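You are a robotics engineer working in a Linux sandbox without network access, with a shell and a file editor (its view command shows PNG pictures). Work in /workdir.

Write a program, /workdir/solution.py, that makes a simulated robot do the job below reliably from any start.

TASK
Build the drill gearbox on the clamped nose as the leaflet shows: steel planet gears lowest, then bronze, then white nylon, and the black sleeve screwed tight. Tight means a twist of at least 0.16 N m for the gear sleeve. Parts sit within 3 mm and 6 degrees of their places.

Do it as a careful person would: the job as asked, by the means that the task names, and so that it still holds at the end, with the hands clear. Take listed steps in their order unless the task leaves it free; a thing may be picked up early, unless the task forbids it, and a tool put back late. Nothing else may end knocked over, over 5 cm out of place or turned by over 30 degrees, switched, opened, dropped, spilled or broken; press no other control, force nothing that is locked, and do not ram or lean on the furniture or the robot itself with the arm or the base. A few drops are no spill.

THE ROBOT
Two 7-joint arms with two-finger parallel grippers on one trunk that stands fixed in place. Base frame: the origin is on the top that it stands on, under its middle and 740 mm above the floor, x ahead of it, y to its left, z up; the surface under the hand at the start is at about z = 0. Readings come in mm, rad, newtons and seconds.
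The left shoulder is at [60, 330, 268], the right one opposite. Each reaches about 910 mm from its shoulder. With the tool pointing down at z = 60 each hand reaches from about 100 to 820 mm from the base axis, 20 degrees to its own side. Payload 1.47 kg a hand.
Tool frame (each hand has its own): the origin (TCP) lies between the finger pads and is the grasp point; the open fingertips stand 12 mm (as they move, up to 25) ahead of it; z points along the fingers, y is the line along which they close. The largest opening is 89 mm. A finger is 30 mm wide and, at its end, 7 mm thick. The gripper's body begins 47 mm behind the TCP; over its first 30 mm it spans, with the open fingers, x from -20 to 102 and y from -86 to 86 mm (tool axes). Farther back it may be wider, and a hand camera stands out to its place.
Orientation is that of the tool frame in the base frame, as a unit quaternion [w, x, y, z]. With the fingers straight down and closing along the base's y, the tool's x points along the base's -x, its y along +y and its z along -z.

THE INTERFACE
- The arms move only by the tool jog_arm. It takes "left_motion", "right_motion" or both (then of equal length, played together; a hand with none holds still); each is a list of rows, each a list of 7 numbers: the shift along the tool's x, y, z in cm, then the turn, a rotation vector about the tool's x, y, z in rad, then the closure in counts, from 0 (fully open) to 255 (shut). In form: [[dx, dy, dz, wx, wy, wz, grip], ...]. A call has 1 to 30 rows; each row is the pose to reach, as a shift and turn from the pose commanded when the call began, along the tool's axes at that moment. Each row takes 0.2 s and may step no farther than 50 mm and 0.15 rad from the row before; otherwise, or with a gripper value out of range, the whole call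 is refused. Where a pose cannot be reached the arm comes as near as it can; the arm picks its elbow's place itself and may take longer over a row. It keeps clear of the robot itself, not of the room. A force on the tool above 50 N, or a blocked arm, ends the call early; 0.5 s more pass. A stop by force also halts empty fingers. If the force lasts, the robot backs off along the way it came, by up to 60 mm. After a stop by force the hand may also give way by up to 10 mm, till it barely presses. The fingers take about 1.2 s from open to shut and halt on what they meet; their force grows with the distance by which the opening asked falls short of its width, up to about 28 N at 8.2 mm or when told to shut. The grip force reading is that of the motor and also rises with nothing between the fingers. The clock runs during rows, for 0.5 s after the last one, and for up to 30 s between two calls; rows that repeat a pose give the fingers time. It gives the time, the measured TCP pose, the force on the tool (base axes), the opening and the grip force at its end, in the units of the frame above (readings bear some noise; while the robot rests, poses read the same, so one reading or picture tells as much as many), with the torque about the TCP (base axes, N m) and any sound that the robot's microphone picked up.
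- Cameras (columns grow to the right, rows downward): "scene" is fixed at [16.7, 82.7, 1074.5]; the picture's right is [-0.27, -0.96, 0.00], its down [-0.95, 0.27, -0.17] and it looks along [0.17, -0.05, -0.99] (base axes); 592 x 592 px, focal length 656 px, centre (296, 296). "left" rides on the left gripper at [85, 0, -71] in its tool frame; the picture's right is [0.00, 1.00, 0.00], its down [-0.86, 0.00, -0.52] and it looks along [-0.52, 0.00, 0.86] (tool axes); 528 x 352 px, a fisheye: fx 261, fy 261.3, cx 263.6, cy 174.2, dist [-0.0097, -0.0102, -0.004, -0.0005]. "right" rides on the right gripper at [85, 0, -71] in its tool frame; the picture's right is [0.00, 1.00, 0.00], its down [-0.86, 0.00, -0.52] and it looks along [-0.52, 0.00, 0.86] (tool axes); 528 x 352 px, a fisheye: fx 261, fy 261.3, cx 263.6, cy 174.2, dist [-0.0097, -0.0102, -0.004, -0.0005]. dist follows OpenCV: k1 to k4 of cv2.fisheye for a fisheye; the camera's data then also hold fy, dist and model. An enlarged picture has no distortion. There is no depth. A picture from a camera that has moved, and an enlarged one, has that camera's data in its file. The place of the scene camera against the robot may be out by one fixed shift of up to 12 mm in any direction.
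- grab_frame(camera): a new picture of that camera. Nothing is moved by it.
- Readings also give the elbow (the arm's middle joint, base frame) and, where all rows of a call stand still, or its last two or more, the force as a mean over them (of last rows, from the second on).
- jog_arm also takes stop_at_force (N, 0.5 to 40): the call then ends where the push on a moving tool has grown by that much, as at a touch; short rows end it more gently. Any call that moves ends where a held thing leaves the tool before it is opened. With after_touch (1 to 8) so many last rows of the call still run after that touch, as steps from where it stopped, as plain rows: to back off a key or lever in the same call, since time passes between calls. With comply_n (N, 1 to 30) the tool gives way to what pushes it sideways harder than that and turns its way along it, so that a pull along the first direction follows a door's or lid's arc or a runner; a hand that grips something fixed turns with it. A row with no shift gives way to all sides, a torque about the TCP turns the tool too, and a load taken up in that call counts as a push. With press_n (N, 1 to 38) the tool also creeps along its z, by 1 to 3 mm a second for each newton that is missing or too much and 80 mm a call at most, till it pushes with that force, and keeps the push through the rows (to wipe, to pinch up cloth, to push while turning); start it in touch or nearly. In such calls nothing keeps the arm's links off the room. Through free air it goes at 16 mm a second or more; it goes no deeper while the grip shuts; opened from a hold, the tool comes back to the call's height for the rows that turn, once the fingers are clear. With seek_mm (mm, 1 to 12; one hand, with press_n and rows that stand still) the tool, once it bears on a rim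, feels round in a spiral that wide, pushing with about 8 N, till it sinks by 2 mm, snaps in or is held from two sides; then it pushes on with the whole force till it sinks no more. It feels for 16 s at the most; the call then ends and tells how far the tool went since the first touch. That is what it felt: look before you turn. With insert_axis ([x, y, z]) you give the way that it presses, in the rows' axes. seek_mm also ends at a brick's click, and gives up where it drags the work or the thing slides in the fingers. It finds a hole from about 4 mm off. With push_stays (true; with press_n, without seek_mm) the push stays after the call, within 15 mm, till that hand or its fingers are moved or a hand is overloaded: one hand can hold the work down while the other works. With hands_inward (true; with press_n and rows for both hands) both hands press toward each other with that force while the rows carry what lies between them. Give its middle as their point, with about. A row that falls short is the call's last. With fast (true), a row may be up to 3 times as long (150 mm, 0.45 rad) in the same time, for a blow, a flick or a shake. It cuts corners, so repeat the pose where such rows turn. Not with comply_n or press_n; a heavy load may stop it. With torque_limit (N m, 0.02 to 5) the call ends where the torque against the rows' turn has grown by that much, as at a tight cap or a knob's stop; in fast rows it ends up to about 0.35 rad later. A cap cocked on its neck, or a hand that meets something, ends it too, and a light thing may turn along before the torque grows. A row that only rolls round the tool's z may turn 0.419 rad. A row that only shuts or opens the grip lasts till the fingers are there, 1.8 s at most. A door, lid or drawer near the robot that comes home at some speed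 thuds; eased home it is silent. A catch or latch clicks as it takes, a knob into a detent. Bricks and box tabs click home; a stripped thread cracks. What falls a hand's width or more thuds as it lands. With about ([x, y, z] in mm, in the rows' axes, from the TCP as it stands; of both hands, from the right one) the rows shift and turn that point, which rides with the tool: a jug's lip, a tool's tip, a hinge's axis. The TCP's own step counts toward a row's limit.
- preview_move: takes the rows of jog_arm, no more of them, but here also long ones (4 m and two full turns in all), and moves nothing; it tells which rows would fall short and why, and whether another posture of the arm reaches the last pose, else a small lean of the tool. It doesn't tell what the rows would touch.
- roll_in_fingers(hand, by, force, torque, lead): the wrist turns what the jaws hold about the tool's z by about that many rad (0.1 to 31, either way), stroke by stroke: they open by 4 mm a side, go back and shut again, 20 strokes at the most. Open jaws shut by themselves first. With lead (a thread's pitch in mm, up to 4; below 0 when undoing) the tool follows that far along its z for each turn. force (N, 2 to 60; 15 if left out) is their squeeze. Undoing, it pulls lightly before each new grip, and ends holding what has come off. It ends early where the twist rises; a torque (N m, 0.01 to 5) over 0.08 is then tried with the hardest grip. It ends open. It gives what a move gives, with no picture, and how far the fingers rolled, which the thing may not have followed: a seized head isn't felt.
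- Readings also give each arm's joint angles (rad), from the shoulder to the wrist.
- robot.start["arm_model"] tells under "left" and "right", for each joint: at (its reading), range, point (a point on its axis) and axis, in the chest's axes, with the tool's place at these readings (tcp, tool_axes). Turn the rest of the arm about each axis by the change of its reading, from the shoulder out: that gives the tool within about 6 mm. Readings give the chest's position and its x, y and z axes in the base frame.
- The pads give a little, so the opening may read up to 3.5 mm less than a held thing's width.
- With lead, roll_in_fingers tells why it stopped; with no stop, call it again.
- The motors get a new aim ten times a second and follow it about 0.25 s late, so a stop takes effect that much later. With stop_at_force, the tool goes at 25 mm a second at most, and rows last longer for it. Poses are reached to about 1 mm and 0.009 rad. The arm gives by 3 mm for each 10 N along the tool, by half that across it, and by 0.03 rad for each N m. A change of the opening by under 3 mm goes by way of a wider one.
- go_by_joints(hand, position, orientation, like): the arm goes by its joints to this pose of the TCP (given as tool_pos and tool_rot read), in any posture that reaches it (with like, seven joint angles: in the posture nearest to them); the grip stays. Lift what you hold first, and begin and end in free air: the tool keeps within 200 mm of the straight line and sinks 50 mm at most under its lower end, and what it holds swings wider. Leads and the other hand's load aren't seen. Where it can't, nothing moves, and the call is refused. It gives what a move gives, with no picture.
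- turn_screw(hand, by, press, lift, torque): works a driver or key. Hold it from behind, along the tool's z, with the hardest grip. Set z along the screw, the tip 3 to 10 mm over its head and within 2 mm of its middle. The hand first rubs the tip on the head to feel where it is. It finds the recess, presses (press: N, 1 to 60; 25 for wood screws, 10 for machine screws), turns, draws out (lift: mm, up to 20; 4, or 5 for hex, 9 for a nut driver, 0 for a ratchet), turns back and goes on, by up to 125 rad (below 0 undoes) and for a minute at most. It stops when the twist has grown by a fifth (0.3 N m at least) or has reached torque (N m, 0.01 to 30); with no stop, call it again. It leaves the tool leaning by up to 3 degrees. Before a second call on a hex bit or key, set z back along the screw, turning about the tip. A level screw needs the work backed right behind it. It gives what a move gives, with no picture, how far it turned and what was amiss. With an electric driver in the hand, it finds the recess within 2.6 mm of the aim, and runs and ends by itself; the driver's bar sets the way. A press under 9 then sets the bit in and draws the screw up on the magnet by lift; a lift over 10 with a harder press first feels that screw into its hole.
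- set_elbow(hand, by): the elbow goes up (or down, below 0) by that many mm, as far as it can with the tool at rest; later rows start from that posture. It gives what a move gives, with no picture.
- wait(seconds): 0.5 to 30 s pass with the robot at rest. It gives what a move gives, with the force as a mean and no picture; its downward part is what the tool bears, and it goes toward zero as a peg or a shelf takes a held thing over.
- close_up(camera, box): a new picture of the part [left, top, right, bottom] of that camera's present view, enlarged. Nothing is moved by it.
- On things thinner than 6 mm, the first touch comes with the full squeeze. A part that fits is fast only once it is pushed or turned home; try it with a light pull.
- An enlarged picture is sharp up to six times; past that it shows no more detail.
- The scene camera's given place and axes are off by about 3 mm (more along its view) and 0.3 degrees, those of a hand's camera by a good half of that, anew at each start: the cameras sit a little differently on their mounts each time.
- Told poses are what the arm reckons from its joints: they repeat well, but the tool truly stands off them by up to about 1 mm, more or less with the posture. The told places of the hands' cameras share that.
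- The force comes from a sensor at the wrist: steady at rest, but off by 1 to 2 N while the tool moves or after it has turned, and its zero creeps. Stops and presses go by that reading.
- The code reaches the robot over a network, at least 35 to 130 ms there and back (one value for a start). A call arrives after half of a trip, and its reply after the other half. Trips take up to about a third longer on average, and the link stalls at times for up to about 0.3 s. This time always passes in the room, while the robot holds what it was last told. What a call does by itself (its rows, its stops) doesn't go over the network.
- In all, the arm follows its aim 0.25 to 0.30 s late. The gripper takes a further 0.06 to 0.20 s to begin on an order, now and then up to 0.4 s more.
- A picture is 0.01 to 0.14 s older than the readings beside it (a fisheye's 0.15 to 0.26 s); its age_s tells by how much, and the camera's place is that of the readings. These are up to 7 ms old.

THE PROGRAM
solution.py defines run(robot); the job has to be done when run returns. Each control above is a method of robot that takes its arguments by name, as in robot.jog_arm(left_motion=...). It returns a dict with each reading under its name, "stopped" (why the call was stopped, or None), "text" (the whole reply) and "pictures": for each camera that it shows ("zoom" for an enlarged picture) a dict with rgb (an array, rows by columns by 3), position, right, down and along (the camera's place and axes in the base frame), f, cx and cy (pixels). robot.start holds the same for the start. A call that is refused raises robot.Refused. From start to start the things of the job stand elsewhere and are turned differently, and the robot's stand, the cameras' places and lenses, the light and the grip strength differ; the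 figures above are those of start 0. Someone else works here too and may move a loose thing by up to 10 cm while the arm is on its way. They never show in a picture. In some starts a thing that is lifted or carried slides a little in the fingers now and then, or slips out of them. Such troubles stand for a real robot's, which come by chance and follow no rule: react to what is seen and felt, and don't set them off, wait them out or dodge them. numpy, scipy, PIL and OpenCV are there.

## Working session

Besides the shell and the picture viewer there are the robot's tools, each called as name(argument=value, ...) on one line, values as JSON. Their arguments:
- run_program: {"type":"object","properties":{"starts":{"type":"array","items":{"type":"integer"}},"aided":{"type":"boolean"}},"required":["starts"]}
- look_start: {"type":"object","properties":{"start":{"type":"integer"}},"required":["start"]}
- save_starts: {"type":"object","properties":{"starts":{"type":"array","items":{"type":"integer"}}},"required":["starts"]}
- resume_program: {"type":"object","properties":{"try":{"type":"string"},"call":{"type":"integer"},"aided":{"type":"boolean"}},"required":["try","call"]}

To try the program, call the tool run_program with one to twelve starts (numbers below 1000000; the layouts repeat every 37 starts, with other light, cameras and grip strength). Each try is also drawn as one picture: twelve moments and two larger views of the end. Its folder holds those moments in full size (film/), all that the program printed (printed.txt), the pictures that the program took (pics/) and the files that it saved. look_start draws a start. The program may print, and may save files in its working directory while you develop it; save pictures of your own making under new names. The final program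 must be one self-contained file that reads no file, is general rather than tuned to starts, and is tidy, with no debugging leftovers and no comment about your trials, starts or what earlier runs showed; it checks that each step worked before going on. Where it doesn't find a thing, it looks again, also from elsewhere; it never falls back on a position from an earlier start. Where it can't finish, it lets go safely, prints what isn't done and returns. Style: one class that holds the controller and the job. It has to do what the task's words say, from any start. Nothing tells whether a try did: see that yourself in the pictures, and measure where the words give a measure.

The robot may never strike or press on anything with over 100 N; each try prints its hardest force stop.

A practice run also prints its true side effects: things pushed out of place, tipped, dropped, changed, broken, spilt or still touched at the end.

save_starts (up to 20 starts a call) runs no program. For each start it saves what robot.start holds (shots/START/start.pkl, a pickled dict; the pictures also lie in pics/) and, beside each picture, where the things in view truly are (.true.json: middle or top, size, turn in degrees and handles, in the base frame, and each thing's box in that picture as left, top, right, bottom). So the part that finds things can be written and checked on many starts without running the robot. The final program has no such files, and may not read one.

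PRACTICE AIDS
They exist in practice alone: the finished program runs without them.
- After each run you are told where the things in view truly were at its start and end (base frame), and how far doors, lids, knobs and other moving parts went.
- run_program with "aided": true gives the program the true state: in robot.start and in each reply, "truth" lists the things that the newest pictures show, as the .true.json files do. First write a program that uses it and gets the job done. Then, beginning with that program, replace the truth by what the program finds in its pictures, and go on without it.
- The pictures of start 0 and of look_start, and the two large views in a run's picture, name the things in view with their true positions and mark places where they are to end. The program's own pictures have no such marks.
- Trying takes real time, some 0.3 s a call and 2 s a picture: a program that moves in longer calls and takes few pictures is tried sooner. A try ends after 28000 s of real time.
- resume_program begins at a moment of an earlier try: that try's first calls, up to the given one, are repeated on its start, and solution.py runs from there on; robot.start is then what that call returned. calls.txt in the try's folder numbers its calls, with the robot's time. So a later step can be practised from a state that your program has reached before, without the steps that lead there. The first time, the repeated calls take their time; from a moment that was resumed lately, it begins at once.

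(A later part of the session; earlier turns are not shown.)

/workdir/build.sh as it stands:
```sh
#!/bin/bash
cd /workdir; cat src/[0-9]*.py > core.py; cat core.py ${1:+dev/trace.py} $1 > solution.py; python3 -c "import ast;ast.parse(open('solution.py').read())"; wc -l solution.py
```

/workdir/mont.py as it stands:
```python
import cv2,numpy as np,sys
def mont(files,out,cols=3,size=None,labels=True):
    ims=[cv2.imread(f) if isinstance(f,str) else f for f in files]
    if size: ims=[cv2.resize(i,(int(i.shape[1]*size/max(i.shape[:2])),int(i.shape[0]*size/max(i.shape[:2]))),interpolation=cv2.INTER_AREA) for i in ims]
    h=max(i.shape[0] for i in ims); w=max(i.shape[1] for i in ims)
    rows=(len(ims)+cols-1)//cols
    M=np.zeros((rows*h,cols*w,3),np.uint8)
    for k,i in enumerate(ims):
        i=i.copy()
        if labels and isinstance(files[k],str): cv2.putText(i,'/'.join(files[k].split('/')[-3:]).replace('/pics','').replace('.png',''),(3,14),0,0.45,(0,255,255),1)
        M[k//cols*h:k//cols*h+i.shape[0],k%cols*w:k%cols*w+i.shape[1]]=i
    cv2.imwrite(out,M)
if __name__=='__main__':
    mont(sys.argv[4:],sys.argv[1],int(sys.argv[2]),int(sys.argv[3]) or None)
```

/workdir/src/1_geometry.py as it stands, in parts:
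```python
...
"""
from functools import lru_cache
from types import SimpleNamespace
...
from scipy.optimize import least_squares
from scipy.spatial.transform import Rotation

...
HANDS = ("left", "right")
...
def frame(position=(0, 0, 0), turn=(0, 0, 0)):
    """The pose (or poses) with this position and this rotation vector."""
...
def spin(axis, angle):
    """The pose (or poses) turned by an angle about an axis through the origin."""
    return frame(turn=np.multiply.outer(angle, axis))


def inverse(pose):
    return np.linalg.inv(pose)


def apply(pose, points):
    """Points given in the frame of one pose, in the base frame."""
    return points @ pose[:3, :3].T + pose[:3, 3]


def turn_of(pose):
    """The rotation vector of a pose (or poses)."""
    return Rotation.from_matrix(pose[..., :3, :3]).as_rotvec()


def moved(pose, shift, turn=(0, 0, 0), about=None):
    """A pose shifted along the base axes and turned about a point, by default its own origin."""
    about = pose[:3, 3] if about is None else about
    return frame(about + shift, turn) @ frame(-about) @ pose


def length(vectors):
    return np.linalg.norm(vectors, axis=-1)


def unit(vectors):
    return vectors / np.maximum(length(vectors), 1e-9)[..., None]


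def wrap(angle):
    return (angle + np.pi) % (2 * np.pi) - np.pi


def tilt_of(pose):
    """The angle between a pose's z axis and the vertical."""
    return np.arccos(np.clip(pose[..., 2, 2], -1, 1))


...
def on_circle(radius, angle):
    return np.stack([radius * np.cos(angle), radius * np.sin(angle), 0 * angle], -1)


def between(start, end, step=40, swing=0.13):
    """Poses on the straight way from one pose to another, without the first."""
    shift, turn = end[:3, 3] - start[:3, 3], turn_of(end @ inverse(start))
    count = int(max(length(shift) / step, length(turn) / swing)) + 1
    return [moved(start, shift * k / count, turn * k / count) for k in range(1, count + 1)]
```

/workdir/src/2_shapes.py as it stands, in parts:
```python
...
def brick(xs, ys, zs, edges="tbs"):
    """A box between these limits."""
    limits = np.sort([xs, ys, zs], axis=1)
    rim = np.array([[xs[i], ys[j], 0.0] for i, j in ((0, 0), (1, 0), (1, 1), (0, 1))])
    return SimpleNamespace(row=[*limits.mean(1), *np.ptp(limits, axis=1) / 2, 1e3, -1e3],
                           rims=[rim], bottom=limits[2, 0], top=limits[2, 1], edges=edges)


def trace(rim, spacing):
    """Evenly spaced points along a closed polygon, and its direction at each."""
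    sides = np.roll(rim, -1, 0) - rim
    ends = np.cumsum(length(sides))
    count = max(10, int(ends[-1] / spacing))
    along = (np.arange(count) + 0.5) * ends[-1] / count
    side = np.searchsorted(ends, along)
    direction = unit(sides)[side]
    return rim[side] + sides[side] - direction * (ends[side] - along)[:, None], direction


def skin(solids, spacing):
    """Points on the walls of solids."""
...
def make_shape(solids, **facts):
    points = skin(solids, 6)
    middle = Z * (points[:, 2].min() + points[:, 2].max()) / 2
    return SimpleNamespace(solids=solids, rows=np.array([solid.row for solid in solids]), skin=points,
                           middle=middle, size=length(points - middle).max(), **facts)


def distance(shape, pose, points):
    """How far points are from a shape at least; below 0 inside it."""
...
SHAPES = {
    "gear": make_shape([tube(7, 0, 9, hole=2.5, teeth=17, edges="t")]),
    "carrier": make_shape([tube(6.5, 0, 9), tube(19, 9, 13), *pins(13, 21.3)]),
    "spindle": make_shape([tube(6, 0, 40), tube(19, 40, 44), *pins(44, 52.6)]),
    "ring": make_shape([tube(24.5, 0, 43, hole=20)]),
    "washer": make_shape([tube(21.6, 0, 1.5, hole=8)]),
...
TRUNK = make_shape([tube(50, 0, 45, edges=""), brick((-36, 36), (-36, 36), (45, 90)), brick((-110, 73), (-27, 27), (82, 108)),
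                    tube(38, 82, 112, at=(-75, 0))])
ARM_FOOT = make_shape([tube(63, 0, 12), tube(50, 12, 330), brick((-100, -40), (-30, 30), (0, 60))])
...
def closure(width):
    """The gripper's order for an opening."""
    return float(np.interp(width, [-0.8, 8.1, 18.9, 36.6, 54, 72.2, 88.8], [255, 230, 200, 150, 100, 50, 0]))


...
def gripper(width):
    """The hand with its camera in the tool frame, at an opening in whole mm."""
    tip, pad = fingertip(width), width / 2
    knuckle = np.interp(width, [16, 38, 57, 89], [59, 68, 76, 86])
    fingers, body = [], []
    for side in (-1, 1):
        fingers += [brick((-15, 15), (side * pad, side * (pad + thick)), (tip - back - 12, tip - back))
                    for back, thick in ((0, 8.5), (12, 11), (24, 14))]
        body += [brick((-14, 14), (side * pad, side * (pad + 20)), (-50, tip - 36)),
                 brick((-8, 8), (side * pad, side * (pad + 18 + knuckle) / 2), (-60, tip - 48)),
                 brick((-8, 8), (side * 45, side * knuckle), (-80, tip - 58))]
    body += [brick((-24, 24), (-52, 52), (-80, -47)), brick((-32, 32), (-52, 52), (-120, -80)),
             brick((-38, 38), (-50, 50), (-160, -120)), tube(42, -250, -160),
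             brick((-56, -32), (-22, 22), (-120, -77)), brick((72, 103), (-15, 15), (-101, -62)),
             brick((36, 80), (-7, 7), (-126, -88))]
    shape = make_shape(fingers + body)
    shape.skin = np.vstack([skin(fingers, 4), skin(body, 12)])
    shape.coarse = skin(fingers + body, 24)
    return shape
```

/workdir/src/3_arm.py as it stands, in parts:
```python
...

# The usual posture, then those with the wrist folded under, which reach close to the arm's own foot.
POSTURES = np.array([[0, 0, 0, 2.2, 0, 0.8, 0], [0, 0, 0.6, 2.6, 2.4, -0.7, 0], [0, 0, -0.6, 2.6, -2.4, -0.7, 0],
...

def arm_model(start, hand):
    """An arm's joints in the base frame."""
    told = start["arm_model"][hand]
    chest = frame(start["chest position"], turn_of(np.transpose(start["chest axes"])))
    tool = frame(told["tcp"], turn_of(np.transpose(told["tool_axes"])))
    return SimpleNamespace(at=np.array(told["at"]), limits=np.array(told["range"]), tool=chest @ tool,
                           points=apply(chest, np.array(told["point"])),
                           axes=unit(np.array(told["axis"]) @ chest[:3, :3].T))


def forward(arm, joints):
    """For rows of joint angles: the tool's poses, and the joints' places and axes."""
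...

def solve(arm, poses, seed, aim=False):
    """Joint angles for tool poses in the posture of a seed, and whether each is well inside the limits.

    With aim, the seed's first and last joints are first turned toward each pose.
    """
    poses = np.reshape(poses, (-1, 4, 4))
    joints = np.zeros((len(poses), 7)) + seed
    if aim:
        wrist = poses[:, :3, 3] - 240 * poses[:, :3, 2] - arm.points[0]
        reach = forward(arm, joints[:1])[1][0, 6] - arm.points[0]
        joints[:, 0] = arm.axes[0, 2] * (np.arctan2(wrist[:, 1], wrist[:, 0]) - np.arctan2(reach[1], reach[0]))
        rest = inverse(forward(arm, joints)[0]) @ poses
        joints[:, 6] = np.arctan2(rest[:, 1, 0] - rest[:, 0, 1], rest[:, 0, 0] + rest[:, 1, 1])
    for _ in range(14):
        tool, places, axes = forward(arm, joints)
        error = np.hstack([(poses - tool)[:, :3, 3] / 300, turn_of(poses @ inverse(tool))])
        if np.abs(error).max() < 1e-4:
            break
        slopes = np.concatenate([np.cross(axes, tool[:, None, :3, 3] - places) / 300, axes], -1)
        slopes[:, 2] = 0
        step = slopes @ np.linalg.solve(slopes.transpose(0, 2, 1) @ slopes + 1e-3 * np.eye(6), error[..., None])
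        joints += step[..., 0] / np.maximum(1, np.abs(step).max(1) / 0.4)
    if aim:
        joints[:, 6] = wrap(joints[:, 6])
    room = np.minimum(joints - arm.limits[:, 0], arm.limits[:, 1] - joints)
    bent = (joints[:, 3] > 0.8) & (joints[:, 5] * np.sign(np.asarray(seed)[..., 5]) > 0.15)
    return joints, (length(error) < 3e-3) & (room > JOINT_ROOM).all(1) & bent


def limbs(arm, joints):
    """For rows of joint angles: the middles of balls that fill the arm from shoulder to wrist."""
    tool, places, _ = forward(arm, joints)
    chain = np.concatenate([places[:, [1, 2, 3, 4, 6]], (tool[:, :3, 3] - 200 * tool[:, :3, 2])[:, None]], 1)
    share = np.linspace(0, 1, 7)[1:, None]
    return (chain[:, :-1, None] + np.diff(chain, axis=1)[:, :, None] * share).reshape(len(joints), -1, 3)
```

```bash
cd /workdir; python3 - <<'E'
p='src/3_arm.py'; s=open(p).read()
a=s.index('def solve('); b=s.index('def limbs(')
s=s[:a]+'''def solve(arm, poses, seed=None):
    """Elbow-up joint angles for tool poses, and whether each lies well inside the joints' limits."""
    poses = np.reshape(poses, (-1, 4, 4))
    joints = np.zeros((len(poses), 7)) + (ELBOW_UP if seed is None else seed)
    if seed is None:
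        wrist = poses[:, :3, 3] - 240 * poses[:, :3, 2] - arm.points[0]
        joints[:, 0] = arm.axes[0, 2] * np.arctan2(wrist[:, 1], wrist[:, 0])
        rest = inverse(forward(arm, joints)[0]) @ poses
        joints[:, 6] = np.arctan2(rest[:, 1, 0] - rest[:, 0, 1], rest[:, 0, 0] + rest[:, 1, 1])
    for _ in range(14):
        tool, places, axes = forward(arm, joints)
        error = np.hstack([(poses - tool)[:, :3, 3] / 300, turn_of(poses @ inverse(tool))])
        if np.abs(error).max() < 1e-4:
            break
        slopes = np.concatenate([np.cross(axes, tool[:, None, :3, 3] - places) / 300, axes], -1)
        slopes[:, 2] = 0
        step = slopes @ np.linalg.solve(slopes.transpose(0, 2, 1) @ slopes + 1e-3 * np.eye(6), error[..., None])
        joints += step[..., 0] / np.maximum(1, np.abs(step).max(1) / 0.4)
    if seed is None:
        joints[:, 6] = wrap(joints[:, 6])
    inside = (joints > np.maximum(arm.limits[:, 0], JOINTS_FROM)) & (joints < np.minimum(arm.limits[:, 1], JOINTS_TO))
    return joints, (length(error) < 3e-3) & inside.all(1)


'''+s[b:]
a=s.index('# The usual posture'); b=s.index('def arm_model(')
s=s[:a]+'''ELBOW_UP = np.array([0, 0, 0, 2.2, 0, 0.8, 0])
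JOINTS_FROM = np.array([-2.6, -1.7, -3, 0.6, -2.2, 0.25, -2.8])
JOINTS_TO = np.array([2.6, 1.9, 3, 3.1, 2.2, 2.7, 2.8])


'''+s[b:]
open(p,'w').write(s)
E
cat > src/6_controller.py <<'E'
# ---------------------------------------------------------------- the controller and the job

class GearboxBuilder:
    def __init__(self, robot):
        self.robot = robot
        self.readings = robot.start
        self.arms = {hand: arm_model(robot.start, hand) for hand in HANDS}
        self.order = {hand: closure(robot.start[f"{hand}_gripper_width"]) for hand in HANDS}
        self.mount = {hand: np.zeros(3) for hand in HANDS}
        self.load = {hand: None for hand in HANDS}
        self.things = []
        self.clutter = None
        mast_top = np.array(robot.start["pictures"]["scene"]["position"])
        self.pole = np.linspace([0, 0, 100], mast_top, 40)

    # ------------------------------------------------------------ readings

    def call(self, control, **arguments):
        reply = getattr(self.robot, control)(**arguments)
        if "left_tool_pos" in reply:
            self.readings = reply
        return reply

    def tool(self, hand):
        w, x, y, z = self.readings[f"{hand}_tool_rot"]
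        return frame(self.readings[f"{hand}_tool_pos"], Rotation.from_quat([x, y, z, w]).as_rotvec())

    def joints(self, hand):
        return solve(self.arms[hand], self.tool(hand), self.readings[f"{hand}_joint angles"])[0][0]

    def opening(self, hand):
        return self.readings[f"{hand}_gripper_width"]

    # ------------------------------------------------------------ clearance

    def room(self, hand, points, skip=()):
        """How far points are from the bench's things and from the robot's fixed parts and other arm."""
        flat = points.reshape(-1, 3)
        gap = np.full(len(flat), 60.0)
        other = HANDS[hand == "left"]
        bodies = [(thing.shape, thing.pose, 0) for thing in self.things if not any(thing is it for it in skip)]
        bodies += [(ARM_FOOT, frame(arm.points[0] * [1, 1, 0]), BODY_MARGIN) for arm in self.arms.values()]
        bodies += [(TRUNK, frame(), BODY_MARGIN), (gripper(round(self.opening(other))), self.tool(other), 30)]
        for shape, pose, margin in bodies:
            near = length(flat - apply(pose, shape.middle)) < shape.size + margin + 25
            if near.any():
                gap[near] = np.minimum(gap[near], distance(shape, pose, flat[near]) - margin)
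        if self.clutter is not None:
            cells = np.clip(np.rint((flat - MAP_CORNER) / MAP_CELL).astype(int), 0, np.array(self.clutter.shape) - 1)
            gap = np.minimum(gap, self.clutter[tuple(cells.T)])
        high = flat[:, 2] > 70
        if high.any():
            gap[high] = np.minimum(gap[high], self.room_aloft(hand, flat[high]))
        return gap.reshape(points.shape[:-1])

    def room_aloft(self, hand, points):
        """How far points are from the other arm and the camera pole."""
        other = HANDS[hand == "left"]
        balls = limbs(self.arms[other], np.array([self.readings[f"{other}_joint angles"]]))[0]
        return np.minimum(cdist(points, balls).min(1) - 65, cdist(points, self.pole).min(1) - 22) - BODY_MARGIN

    def arm_fits(self, hand, joints):
        """For rows of joint angles: whether the arm's links keep off the other arm and the pole."""
        balls = limbs(self.arms[hand], joints)
        return self.room_aloft(hand, balls.reshape(-1, 3)).reshape(len(joints), -1).min(1) > 52

    def clearance(self, hand, poses, points, skip=()):
        """For each tool pose: how near these points of the tool frame come to anything but the bench."""
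        poses = np.reshape(poses, (-1, 4, 4))
        return self.room(hand, points @ poses[:, :3, :3].transpose(0, 2, 1) + poses[:, None, :3, 3], skip).min(1)

    # ------------------------------------------------------------ motion

    def follow(self, hand, poses, rest=0, **guards):
        """Takes the tool through poses, and holds the last for some rows. Tells why it stopped, if it did."""
        poses = list(poses) + list(poses[-1:]) * rest
        while poses:
            steps, poses = inverse(self.tool(hand)) @ np.array(poses[:29]), poses[29:]
            if poses:
                steps = np.vstack([steps, steps[-1:]])
            rows = np.column_stack([steps[:, :3, 3] / 10, turn_of(steps), np.full(len(steps), self.order[hand])])
            stopped = self.call("jog_arm", **{f"{hand}_motion": rows.tolist()}, **guards)["stopped"]
            if stopped:
                return stopped
        return None

    def move(self, hand, goal, step=30, rest=2, **guards):
        return self.follow(hand, between(self.tool(hand), goal, step), rest, **guards)

    def grip(self, hand, width):
        self.order[hand] = closure(width)
        self.call("jog_arm", **{f"{hand}_motion": [[0, 0, 0, 0, 0, 0, self.order[hand]]]})

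    def way_to(self, hand, goal, width):
        """Tool poses that lead through free air to a goal, or None."""
        arm, load, start = self.arms[hand], self.load[hand], self.tool(hand)
        points = gripper(round(max(width, self.opening(hand)))).coarse
        if load:
            points = np.vstack([points, apply(load.in_hand, load.shape.skin)])
        first = self.joints(hand)
        last = solve(arm, goal)[0][0]
        ends = np.minimum(self.clearance(hand, [start, goal], points) - 1, WAY_MARGIN)

        def backed_off(pose, joints, back):
            return solve(arm, moved(pose, unit(Z - pose[:3, 2]) * back), joints)[0][0]

        def routes():
            for up, down in sorted(product((0, 40, 90, 160, 250), repeat=2), key=lambda pair: sum(pair) + max(pair)):
                yield [backed_off(start, first, up), backed_off(goal, last, down)]
            for up, share, reach in product((40, 120, 0), (0.5, 0, 1), (330, 260)):
                middle = first + (last - first) * share
                aloft = frame(arm.points[0] + on_circle(reach, middle[0] * arm.axes[0, 2])) @ spin(X, np.pi)
                aloft = np.append(solve(arm, aloft)[0][0, :6], middle[6])
                yield [backed_off(start, first, up), aloft, backed_off(goal, last, up)]

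        for route in routes():
            corners = np.array([first, *route, last])
            joints = np.vstack([np.linspace(a, b, int(np.abs(b - a).max() / 0.012) + 2) for a, b in zip(corners, corners[1:])])
            if (joints < arm.limits[:, 0]).any() or (joints > arm.limits[:, 1]).any():
                continue
            poses = forward(arm, joints)[0]
            steps = np.maximum(length(np.diff(poses[:, :3, 3], axis=0)) / 36, length(turn_of(poses[1:] @ inverse(poses[:-1]))) / 0.115)
            progress = np.append(0, np.cumsum(steps))
            checks = np.unique(np.floor(progress * 2.5), return_index=True)[1]
            wanted = np.minimum(ends[0] + progress[checks] * 3, ends[1] + (progress[-1] - progress[checks]) * 3)
            lowest = (poses[checks, 2, :3] @ points.T).min(1) + poses[checks, 2, 3]
            gaps = np.minimum(self.clearance(hand, poses[checks], points), lowest + WAY_MARGIN - 5)
            if (gaps > np.minimum(wanted, WAY_MARGIN)).all() and self.arm_fits(hand, joints[checks])[2:].all():
                rows = np.unique(np.floor(progress), return_index=True)[1][1:]
                return [*poses[rows], goal]
        return None

    def travel(self, hand, goal, width=None):
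        """Goes through free air to a pose, setting the opening on the way. Tells whether it got there."""
        for _ in range(3):
            way = self.way_to(hand, goal, width or 0)
            if way is None:
                return False
            if width is not None:
                self.order[hand] = closure(width)
            if self.follow(hand, way, rest=3):
                return False
            miss = inverse(goal) @ self.tool(hand)
            if length(miss[:3, 3]) < 3 and length(turn_of(miss)) < 0.03:
                return True
        return False

    def park(self, hand):
        side = np.sign(self.arms[hand].points[0, 1])
        goal = frame(self.arms[hand].points[0] + Z * 60) @ spin(Z, side * 0.95) @ frame(X * 390) @ spin(X, np.pi)
        return length((goal - self.tool(hand))[:3, 3]) < 10 or self.travel(hand, goal)

    # ------------------------------------------------------------ pictures

    def picture(self, hand, point, radius):
        """An enlarged picture of the ball with this radius round a point."""
        lens = self.robot.start["pictures"][hand]
        right, down, along = apply(inverse(self.tool(hand) @ CAMERA), point)
        off_axis = np.arctan2(np.hypot(right, down), along)
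        middle = [lens["cx"], lens["cy"]] + lens["f"] * off_axis * unit(np.array([right, down]))
        half = np.clip(lens["f"] * np.arctan2(radius, length([right, down, along])), 44, 170)
        middle = np.clip(middle, half, np.array(lens["rgb"].shape[1::-1]) - half)
        reply = self.call("close_up", camera=hand, box=[*(middle - half).tolist(), *(middle + half).tolist()])
        return make_view(reply["pictures"]["zoom"], self.tool(hand), self.mount[hand], self.opening(hand))

E
cat > src/4_vision.py <<'E'
# ---------------------------------------------------------------- seeing

CAMERA = frame((85, 0, -71)) @ spin(Y, -0.5421) @ spin(Z, np.pi / 2)
BODY_MARGIN = 8
WAY_MARGIN = 14


def make_view(picture, tool, mount, width):
    axes = np.array([picture["right"], picture["down"], picture["along"]])
    return SimpleNamespace(rgb=picture["rgb"], eye=picture["position"] + tool[:3, :3] @ mount, axes=axes, f=picture["f"],
                           centre=np.array([picture["cx"], picture["cy"]]) - 0.5, tool=tool, width=width)


E
sed -i 's/^from functools import lru_cache/from functools import lru_cache\nfrom itertools import product/; s/^from scipy.spatial.transform/from scipy.spatial.distance import cdist\nfrom scipy.spatial.transform/' src/1_geometry.py
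python3 - <<'E'
p='/workdir/src/2_shapes.py'; s=open(p).read()
s=s.replace("shape.coarse = skin(fingers + body, 24)","shape.coarse = np.vstack([skin(fingers, 13), skin(body, 30)])").replace("count = max(10, int(ends[-1] / spacing))","count = max(6, int(ends[-1] / spacing))")
open(p,'w').write(s)
E
cat > dev/trace.py <<'E'

# ================= development tracing (not part of the final program)
import time as _time, pickle as _pickle
np.set_printoptions(precision=2, suppress=True, linewidth=200)
_log = None
def LOG(*a):
    global _log
    if _log is None: _log = open('log.txt', 'w')
    print(*a, file=_log); _log.flush()
def P6(T):
    if T is None: return 'None'
    return '[%.1f %.1f %.1f|tilt %.1f yaw %.0f]' % (*T[:3, 3], np.degrees(tilt_of(T)), np.degrees(np.arctan2(T[1, 0], T[0, 0])))
_call = GearboxBuilder.call
_T0 = _time.time(); _N = [0]; _spent = {}
def _traced(self, control, **k):
    t = _time.time(); r = _call(self, control, **k); _N[0] += 1; dt = _time.time() - t
    _spent[control] = _spent.get(control, 0) + dt
    if 'truth' in r: self.truth = r['truth']
    if control in ('close_up', 'grab_frame'): return r
    h = k.get('hand') or ('left' if 'left_motion' in k else 'right')
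    extra = [l for l in r['text'].split('\n') if not l.startswith(('left_', 'right_', 'clock', 'chest')) and 'joints allow' not in l]
    extra = [l.replace('the force on the tool changed by as much as was asked', 'TOUCH').replace('(right hand)', '').replace('(left hand)', '') for l in extra]
    rr = self.readings
    LOG('  #%d %s %s n%d %.1fs' % (_N[0], control[:4], h[0], len(k.get(h + '_motion', [])), dt), P6(self.tool(h) @ spin(X, np.pi)), 'F', rr[h + '_wrist_force'], 'Tz', rr[h + '_wrist_torque'][2], 'w', rr[h + '_gripper_width'], rr[h + '_finger_force'], 'q3 %.2f' % rr[h + '_joint angles'][2], extra or '')
    return r
GearboxBuilder.call = _traced
_picture = GearboxBuilder.picture
def _saved(self, hand, point, radius):
    v = _picture(self, hand, point, radius); v.n = _N[0]
    _pickle.dump(dict(eye=v.eye, axes=v.axes, f=v.f, centre=v.centre, tool=v.tool, width=v.width, hand=hand, point=point, truth=getattr(self, 'truth', None)), open('v%03d.pkl' % _N[0], 'wb'))
    return v
GearboxBuilder.picture = _saved
KIND = {'output spindle': 'spindle', 'planet carrier': 'carrier', 'ring gear': 'ring', 'thrust washer': 'washer', 'drill motor': 'motor', 'gear sleeve': 'sleeve'}
E
cat > dev/e8.py <<'E'
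def run(robot):
    b=GearboxBuilder(robot); h='right'
    T={'nose':[219.4,-18.5,0],'motor':[387,-67,0],'sleeve':[43,201,0],'ring':[133,57,0],'spindle':[169,143,0],'washer':[276,-169,26]}
    for k,p in T.items(): b.things.append(SimpleNamespace(shape=SHAPES[k],pose=frame(p)))
    b.things.append(SimpleNamespace(shape=make_shape([brick((410,700),(-300,300),(0,120)),brick((480,700),(-300,300),(0,260))]),pose=frame()))
    b.things.append(SimpleNamespace(shape=make_shape([brick((100,420),(-500,300),(0,40))]),pose=frame()))
    for hand in HANDS: LOG(hand,b.park(hand))
    def look(hand,p,dist,polar,azs,radius,pitch=0.0):
        for az in azs:
            d=spin(Z,np.radians(az))[:3,:3]@np.array([np.sin(np.radians(polar)),0,np.cos(np.radians(polar))])
            R=spin(Z,np.radians(az))@spin(Y,np.radians(polar-31+pitch))@spin(X,np.pi)
            R[:3,3]=np.array(p)+d*dist-R[:3,:3]@[85,0,-71]
            q,ok=solve(b.arms[hand],R); t=_time.time()
            if ok[0] and b.clearance(hand,R,gripper(89).coarse)[0]>8 and b.travel(hand,R,88.8):
                b.picture(hand,np.array(p,float),radius); LOG('look',p,az,polar,_N[0],_time.time()-t); return
        LOG('no view',p,polar)
    for p,r,azl in (([219.4,-18.5,35],60,[(0,20,-20),(90,70,110),(-90,-70,-110)]),([387,-67,38],46,[(180,160,200),(-90,-110,-130),(120,140,100)]),([276,-169,20],40,[(0,20),(-90,-70),(-60,-30,90)])):
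        for polar,azs,dist in zip((20,48,70),azl,(230,220,250)): look(h,p,dist,polar,azs,r,10 if polar>30 else 15)
    look(h,[260,-225,12],330,5,(0,-20),130,15); look(h,[260,-225,12],330,50,(-60,-40,60),120,10); look(h,[260,-225,12],330,50,(60,40,80),120,10)
    for p in ([179,-118,11],[111,-200,11]):
        for polar,azs in ((25,(0,30)),(55,(60,90,30))): look(h,p,200,polar,azs,28,15)
    b.park(h); h='left'
    for p,r in (([43,201,29],42),([133,57,22],38),([169,143,27],36)):
        for polar,azs,dist in zip((10,40,68),((0,-20,20),(-30,0,20),(30,0,50,-20)),(230,220,250)): look(h,p,dist,polar,azs,r,10 if polar>30 else 15)
    b.park(h)
    print(_spent,_time.time()-_T0)
E
./build.sh dev/e8.py
```

```text
521 solution.py
```

run_program(starts=[0])

```text
start 0: the program ran to its end; ended at 143 s after 54 calls; force stops 0; side effects: none; picture: runs/013_start0/film.png
truly, at the start (base frame, mm): output spindle middle [169.0, 143.0, 27.0], turned -38.0 degrees; steel planet gear middle [290.0, 186.0, 5.0], turned 80.0 degrees; steel planet gear middle [284.0, 111.0, 5.0], turned 76.0 degrees; steel planet gear middle [324.0, 166.0, 5.0], turned -68.0 degrees; planet carrier middle [179.0, -118.0, 11.0], turned 151.0 degrees; bronze planet gear middle [253.0, 144.0, 5.0], turned 51.0 degrees; bronze planet gear middle [214.0, 80.0, 5.0], turned 100.0 degrees; bronze planet gear middle [111.0, 160.0, 5.0], turned -148.0 degrees; planet carrier middle [111.0, -200.0, 11.0], turned 17.0 degrees; nylon planet gear middle [354.0, 219.0, 5.0], turned -40.0 degrees; nylon planet gear middle [257.0, 280.0, 5.0], turned 151.0 degrees; nylon planet gear middle [183.0, 145.0, 5.0], turned -143.0 degrees; ring gear middle [133.0, 57.0, 22.0], turned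 5.0 degrees; thrust washer middle [276.0, -169.0, 27.0], turned 87.0 degrees; drill motor middle [387.0, -67.0, 38.0], turned -49.0 degrees; gear sleeve middle [43.0, 201.0, 29.0], turned 110.0 degrees
truly, at the end (base frame, mm): output spindle middle [169.0, 143.0, 27.0], turned -38.0 degrees; steel planet gear middle [290.0, 186.0, 5.0], turned 80.0 degrees; steel planet gear middle [284.0, 111.0, 5.0], turned 76.0 degrees; steel planet gear middle [324.0, 166.0, 5.0], turned -68.0 degrees; planet carrier middle [179.0, -118.0, 11.0], turned 151.0 degrees; bronze planet gear middle [253.0, 144.0, 5.0], turned 51.0 degrees; bronze planet gear middle [214.0, 80.0, 5.0], turned 100.0 degrees; bronze planet gear middle [111.0, 160.0, 5.0], turned -148.0 degrees; planet carrier middle [111.0, -200.0, 11.0], turned 17.0 degrees; nylon planet gear middle [354.0, 219.0, 5.0], turned -40.0 degrees; nylon planet gear middle [257.0, 280.0, 5.0], turned 151.0 degrees; nylon planet gear middle [183.0, 145.0, 5.0], turned -143.0 degrees; ring gear middle [133.0, 57.0, 22.0], turned 5.0 degrees; thrust washer middle [276.0, -169.0, 27.0], turned 87.0 degrees; drill motor middle [387.0, -67.0, 38.0], turned -49.0 degrees; gear sleeve middle [43.0, 201.0, 29.0], turned 110.0 degrees
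{'jog_arm': 54.13023519515991, 'close_up': 16.34430980682373} 76.32187843322754
```

```bash
cd /workdir; cut -c1-170 runs/013_start0/log.txt | head -70; python3 mont.py /tmp/m.png 5 390 $(ls runs/013_start0/pics/*zoom*.png)
```

```text
  #1 jog_ l n23 1.9s [286.4 646.7 327.9|tilt 0.1 yaw 55] F [1.2, -0.4, 0.6] Tz 0.01 w 88.8 0.0 q3 -0.18 
left True
  #2 jog_ r n30 2.5s [395.4 -579.6 325.8|tilt 0.7 yaw -11] F [0.0, -0.4, 0.2] Tz 0.06 w 88.8 0.0 q3 -0.42 
  #3 jog_ r n10 1.1s [287.5 -647.3 328.4|tilt 0.1 yaw -54] F [0.0, -0.4, -0.2] Tz 0.06 w 88.8 0.0 q3 -0.52 
right True
  #4 jog_ r n26 2.2s [208.0 -19.5 184.5|tilt 3.9 yaw -0] F [0.0, -0.6, -0.2] Tz 0.06 w 88.8 0.0 q3 0.56 
look [219.4, -18.5, 35] 0 20 5 3.3172402381896973
  #6 jog_ r n18 1.6s [219.8 37.5 157.5|tilt 27.3 yaw 90] F [0.1, -0.6, -0.2] Tz 0.04 w 88.8 0.1 q3 0.63 
look [219.4, -18.5, 35] 90 48 7 2.2962193489074707
  #8 jog_ r n28 2.2s [262.6 -136.8 137.1|tilt 49.3 yaw -70] F [-0.1, -0.2, 0.1] Tz 0.03 w 88.8 0.1 q3 0.07 
look [219.4, -18.5, 35] -70 70 9 3.29494309425354
  #10 jog_ r n30 2.4s [358.1 -108.9 162.2|tilt 9.1 yaw 122] F [0.0, -0.3, -0.1] Tz 0.03 w 88.8 0.0 q3 0.12 
  #11 jog_ r n13 1.3s [398.7 -67.3 188.8|tilt 3.9 yaw 180] F [0.1, -0.2, -0.6] Tz 0.01 w 88.8 0.1 q3 0.14 
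look [387, -67, 38] 180 20 12 4.446860313415527
  #13 jog_ r n30 2.5s [372.4 -101.0 211.2|tilt 17.9 yaw -3] F [0.0, -0.2, 0.1] Tz 0.08 w 88.8 0.0 q3 0.34 
  #14 jog_ r n21 1.9s [367.8 -119.1 160.8|tilt 26.9 yaw -110] F [-0.1, -0.3, 0.2] Tz 0.04 w 88.8 0.0 q3 0.54 
look [387, -67, 38] -110 48 15 5.558962345123291
  #16 jog_ r n30 2.5s [295.8 7.3 132.1|tilt 29.9 yaw 76] F [-0.1, -0.4, -0.3] Tz 0.07 w 88.8 0.0 q3 0.77 
  #17 jog_ r n10 1.1s [324.1 41.6 141.5|tilt 48.8 yaw 120] F [0.3, -0.1, 0.1] Tz 0.03 w 88.8 0.1 q3 0.74 
look [387, -67, 38] 120 70 18 4.402665138244629
  #19 jog_ r n23 1.9s [265.3 -168.5 171.6|tilt 3.8 yaw 0] F [0.2, -0.6, -0.2] Tz 0.08 w 88.8 0.0 q3 0.36 
look [276, -169, 20] 0 20 20 2.7166476249694824
  #21 jog_ r n18 1.5s [275.5 -225.3 141.9|tilt 27.1 yaw -90] F [-0.3, -0.4, 0.1] Tz 0.03 w 88.8 0.1 q3 0.18 
look [276, -169, 20] -90 48 22 2.1968390941619873
  #23 jog_ r n9 0.9s [338.3 -278.4 122.8|tilt 49.1 yaw -61] F [0.1, -0.4, 0.1] Tz 0.04 w 88.8 0.0 q3 -0.11 
look [276, -169, 20] -60 70 24 1.714768886566162
  #25 jog_ r n17 1.6s [218.6 -224.7 255.2|tilt 11.3 yaw 0] F [-0.1, -0.1, -0.2] Tz 0.08 w 88.8 0.0 q3 0.27 
look [260, -225, 12] 0 5 26 2.281365156173706
  #27 jog_ r n14 1.4s [331.9 -350.1 202.6|tilt 29.1 yaw -60] F [0.1, -0.3, -0.4] Tz 0.06 w 88.8 0.0 q3 -0.14 
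look [260, -225, 12] -60 50 28 2.284234046936035
  #29 jog_ r n27 2.4s [331.5 -100.3 202.8|tilt 28.9 yaw 60] F [0.0, 0.1, 0.5] Tz 0.08 w 88.8 0.0 q3 0.40 
look [260, -225, 12] 60 50 30 3.593306541442871
  #31 jog_ r n13 1.4s [168.6 -118.4 136.3|tilt 9.1 yaw -0] F [0.3, -0.4, 0.0] Tz 0.07 w 88.8 0.0 q3 0.46 
look [179, -118, 11] 0 25 32 2.1192867755889893
  #33 jog_ r n14 1.3s [204.9 -71.3 124.1|tilt 39.0 yaw 60] F [0.1, -0.2, -0.1] Tz 0.06 w 88.8 0.0 q3 0.47 
look [179, -118, 11] 60 55 34 2.187265396118164
no view [111, -200, 11] 25
  #35 jog_ r n6 0.7s [138.1 -154.5 123.6|tilt 39.0 yaw 60] F [-0.1, 0.0, 0.0] Tz 0.07 w 88.8 0.1 q3 0.49 
look [111, -200, 11] 60 55 36 1.3771040439605713
  #37 jog_ r n27 2.4s [288.3 -647.6 327.0|tilt 0.4 yaw -54] F [0.1, -0.1, -0.2] Tz 0.07 w 88.8 0.0 q3 -0.49 
  #38 jog_ l n26 3.3s [5.7 201.6 175.7|tilt 5.8 yaw -0] F [1.3, -0.8, 0.7] Tz 0.02 w 88.8 0.0 q3 0.10 
look [43, 201, 29] 0 10 39 4.069835424423218
  #40 jog_ l n18 1.8s [75.9 182.7 158.0|tilt 19.1 yaw -30] F [1.0, -0.6, 0.7] Tz 0.01 w 88.8 0.0 q3 -0.73 
look [43, 201, 29] -30 40 41 3.0711097717285156
  #42 jog_ l n11 1.1s [165.5 201.1 136.7|tilt 46.8 yaw -0] F [0.5, -0.4, 0.8] Tz -0.04 w 88.8 0.0 q3 -1.35 
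look [43, 201, 29] 0 68 43 1.9485409259796143
no view [133, 57, 22] 10
  #44 jog_ l n11 1.1s [165.9 37.9 150.7|tilt 18.8 yaw -30] F [0.7, -0.5, 0.4] Tz 0.0 w 88.8 0.0 q3 -1.23 
look [133, 57, 22] -30 40 45 1.7837090492248535
  #46 jog_ l n14 1.3s [238.1 118.5 129.4|tilt 47.0 yaw 30] F [0.6, -0.1, 0.8] Tz -0.03 w 88.8 0.1 q3 -1.48 
look [133, 57, 22] 30 68 47 2.170881986618042
  #48 jog_ l n13 1.2s [132.2 142.8 173.8|tilt 6.0 yaw -0] F [1.2, -1.0, 0.8] Tz 0.03 w 88.8 0.0 q3 -0.35 
look [169, 143, 27] 0 10 49 1.9382469654083252
  #50 jog_ l n10 1.1s [202.1 124.4 156.3|tilt 18.7 yaw -30] F [0.9, -0.2, 0.4] Tz 0.02 w 88.8 0.1 q3 -0.99 
look [169, 143, 27] -30 40 51 1.7304913997650146
  #52 jog_ l n14 1.4s [274.3 204.0 133.9|tilt 47.4 yaw 30] F [0.4, -0.1, 0.7] Tz -0.03 w 88.8 0.1 q3 -1.49 
look [169, 143, 27] 30 68 53 2.2559869289398193
  #54 jog_ l n25 2.8s [286.5 647.4 328.5|tilt 0.3 yaw 54] F [1.4, -0.4, 0.5] Tz 0.01 w 88.8 0.1 q3 -0.98 
```

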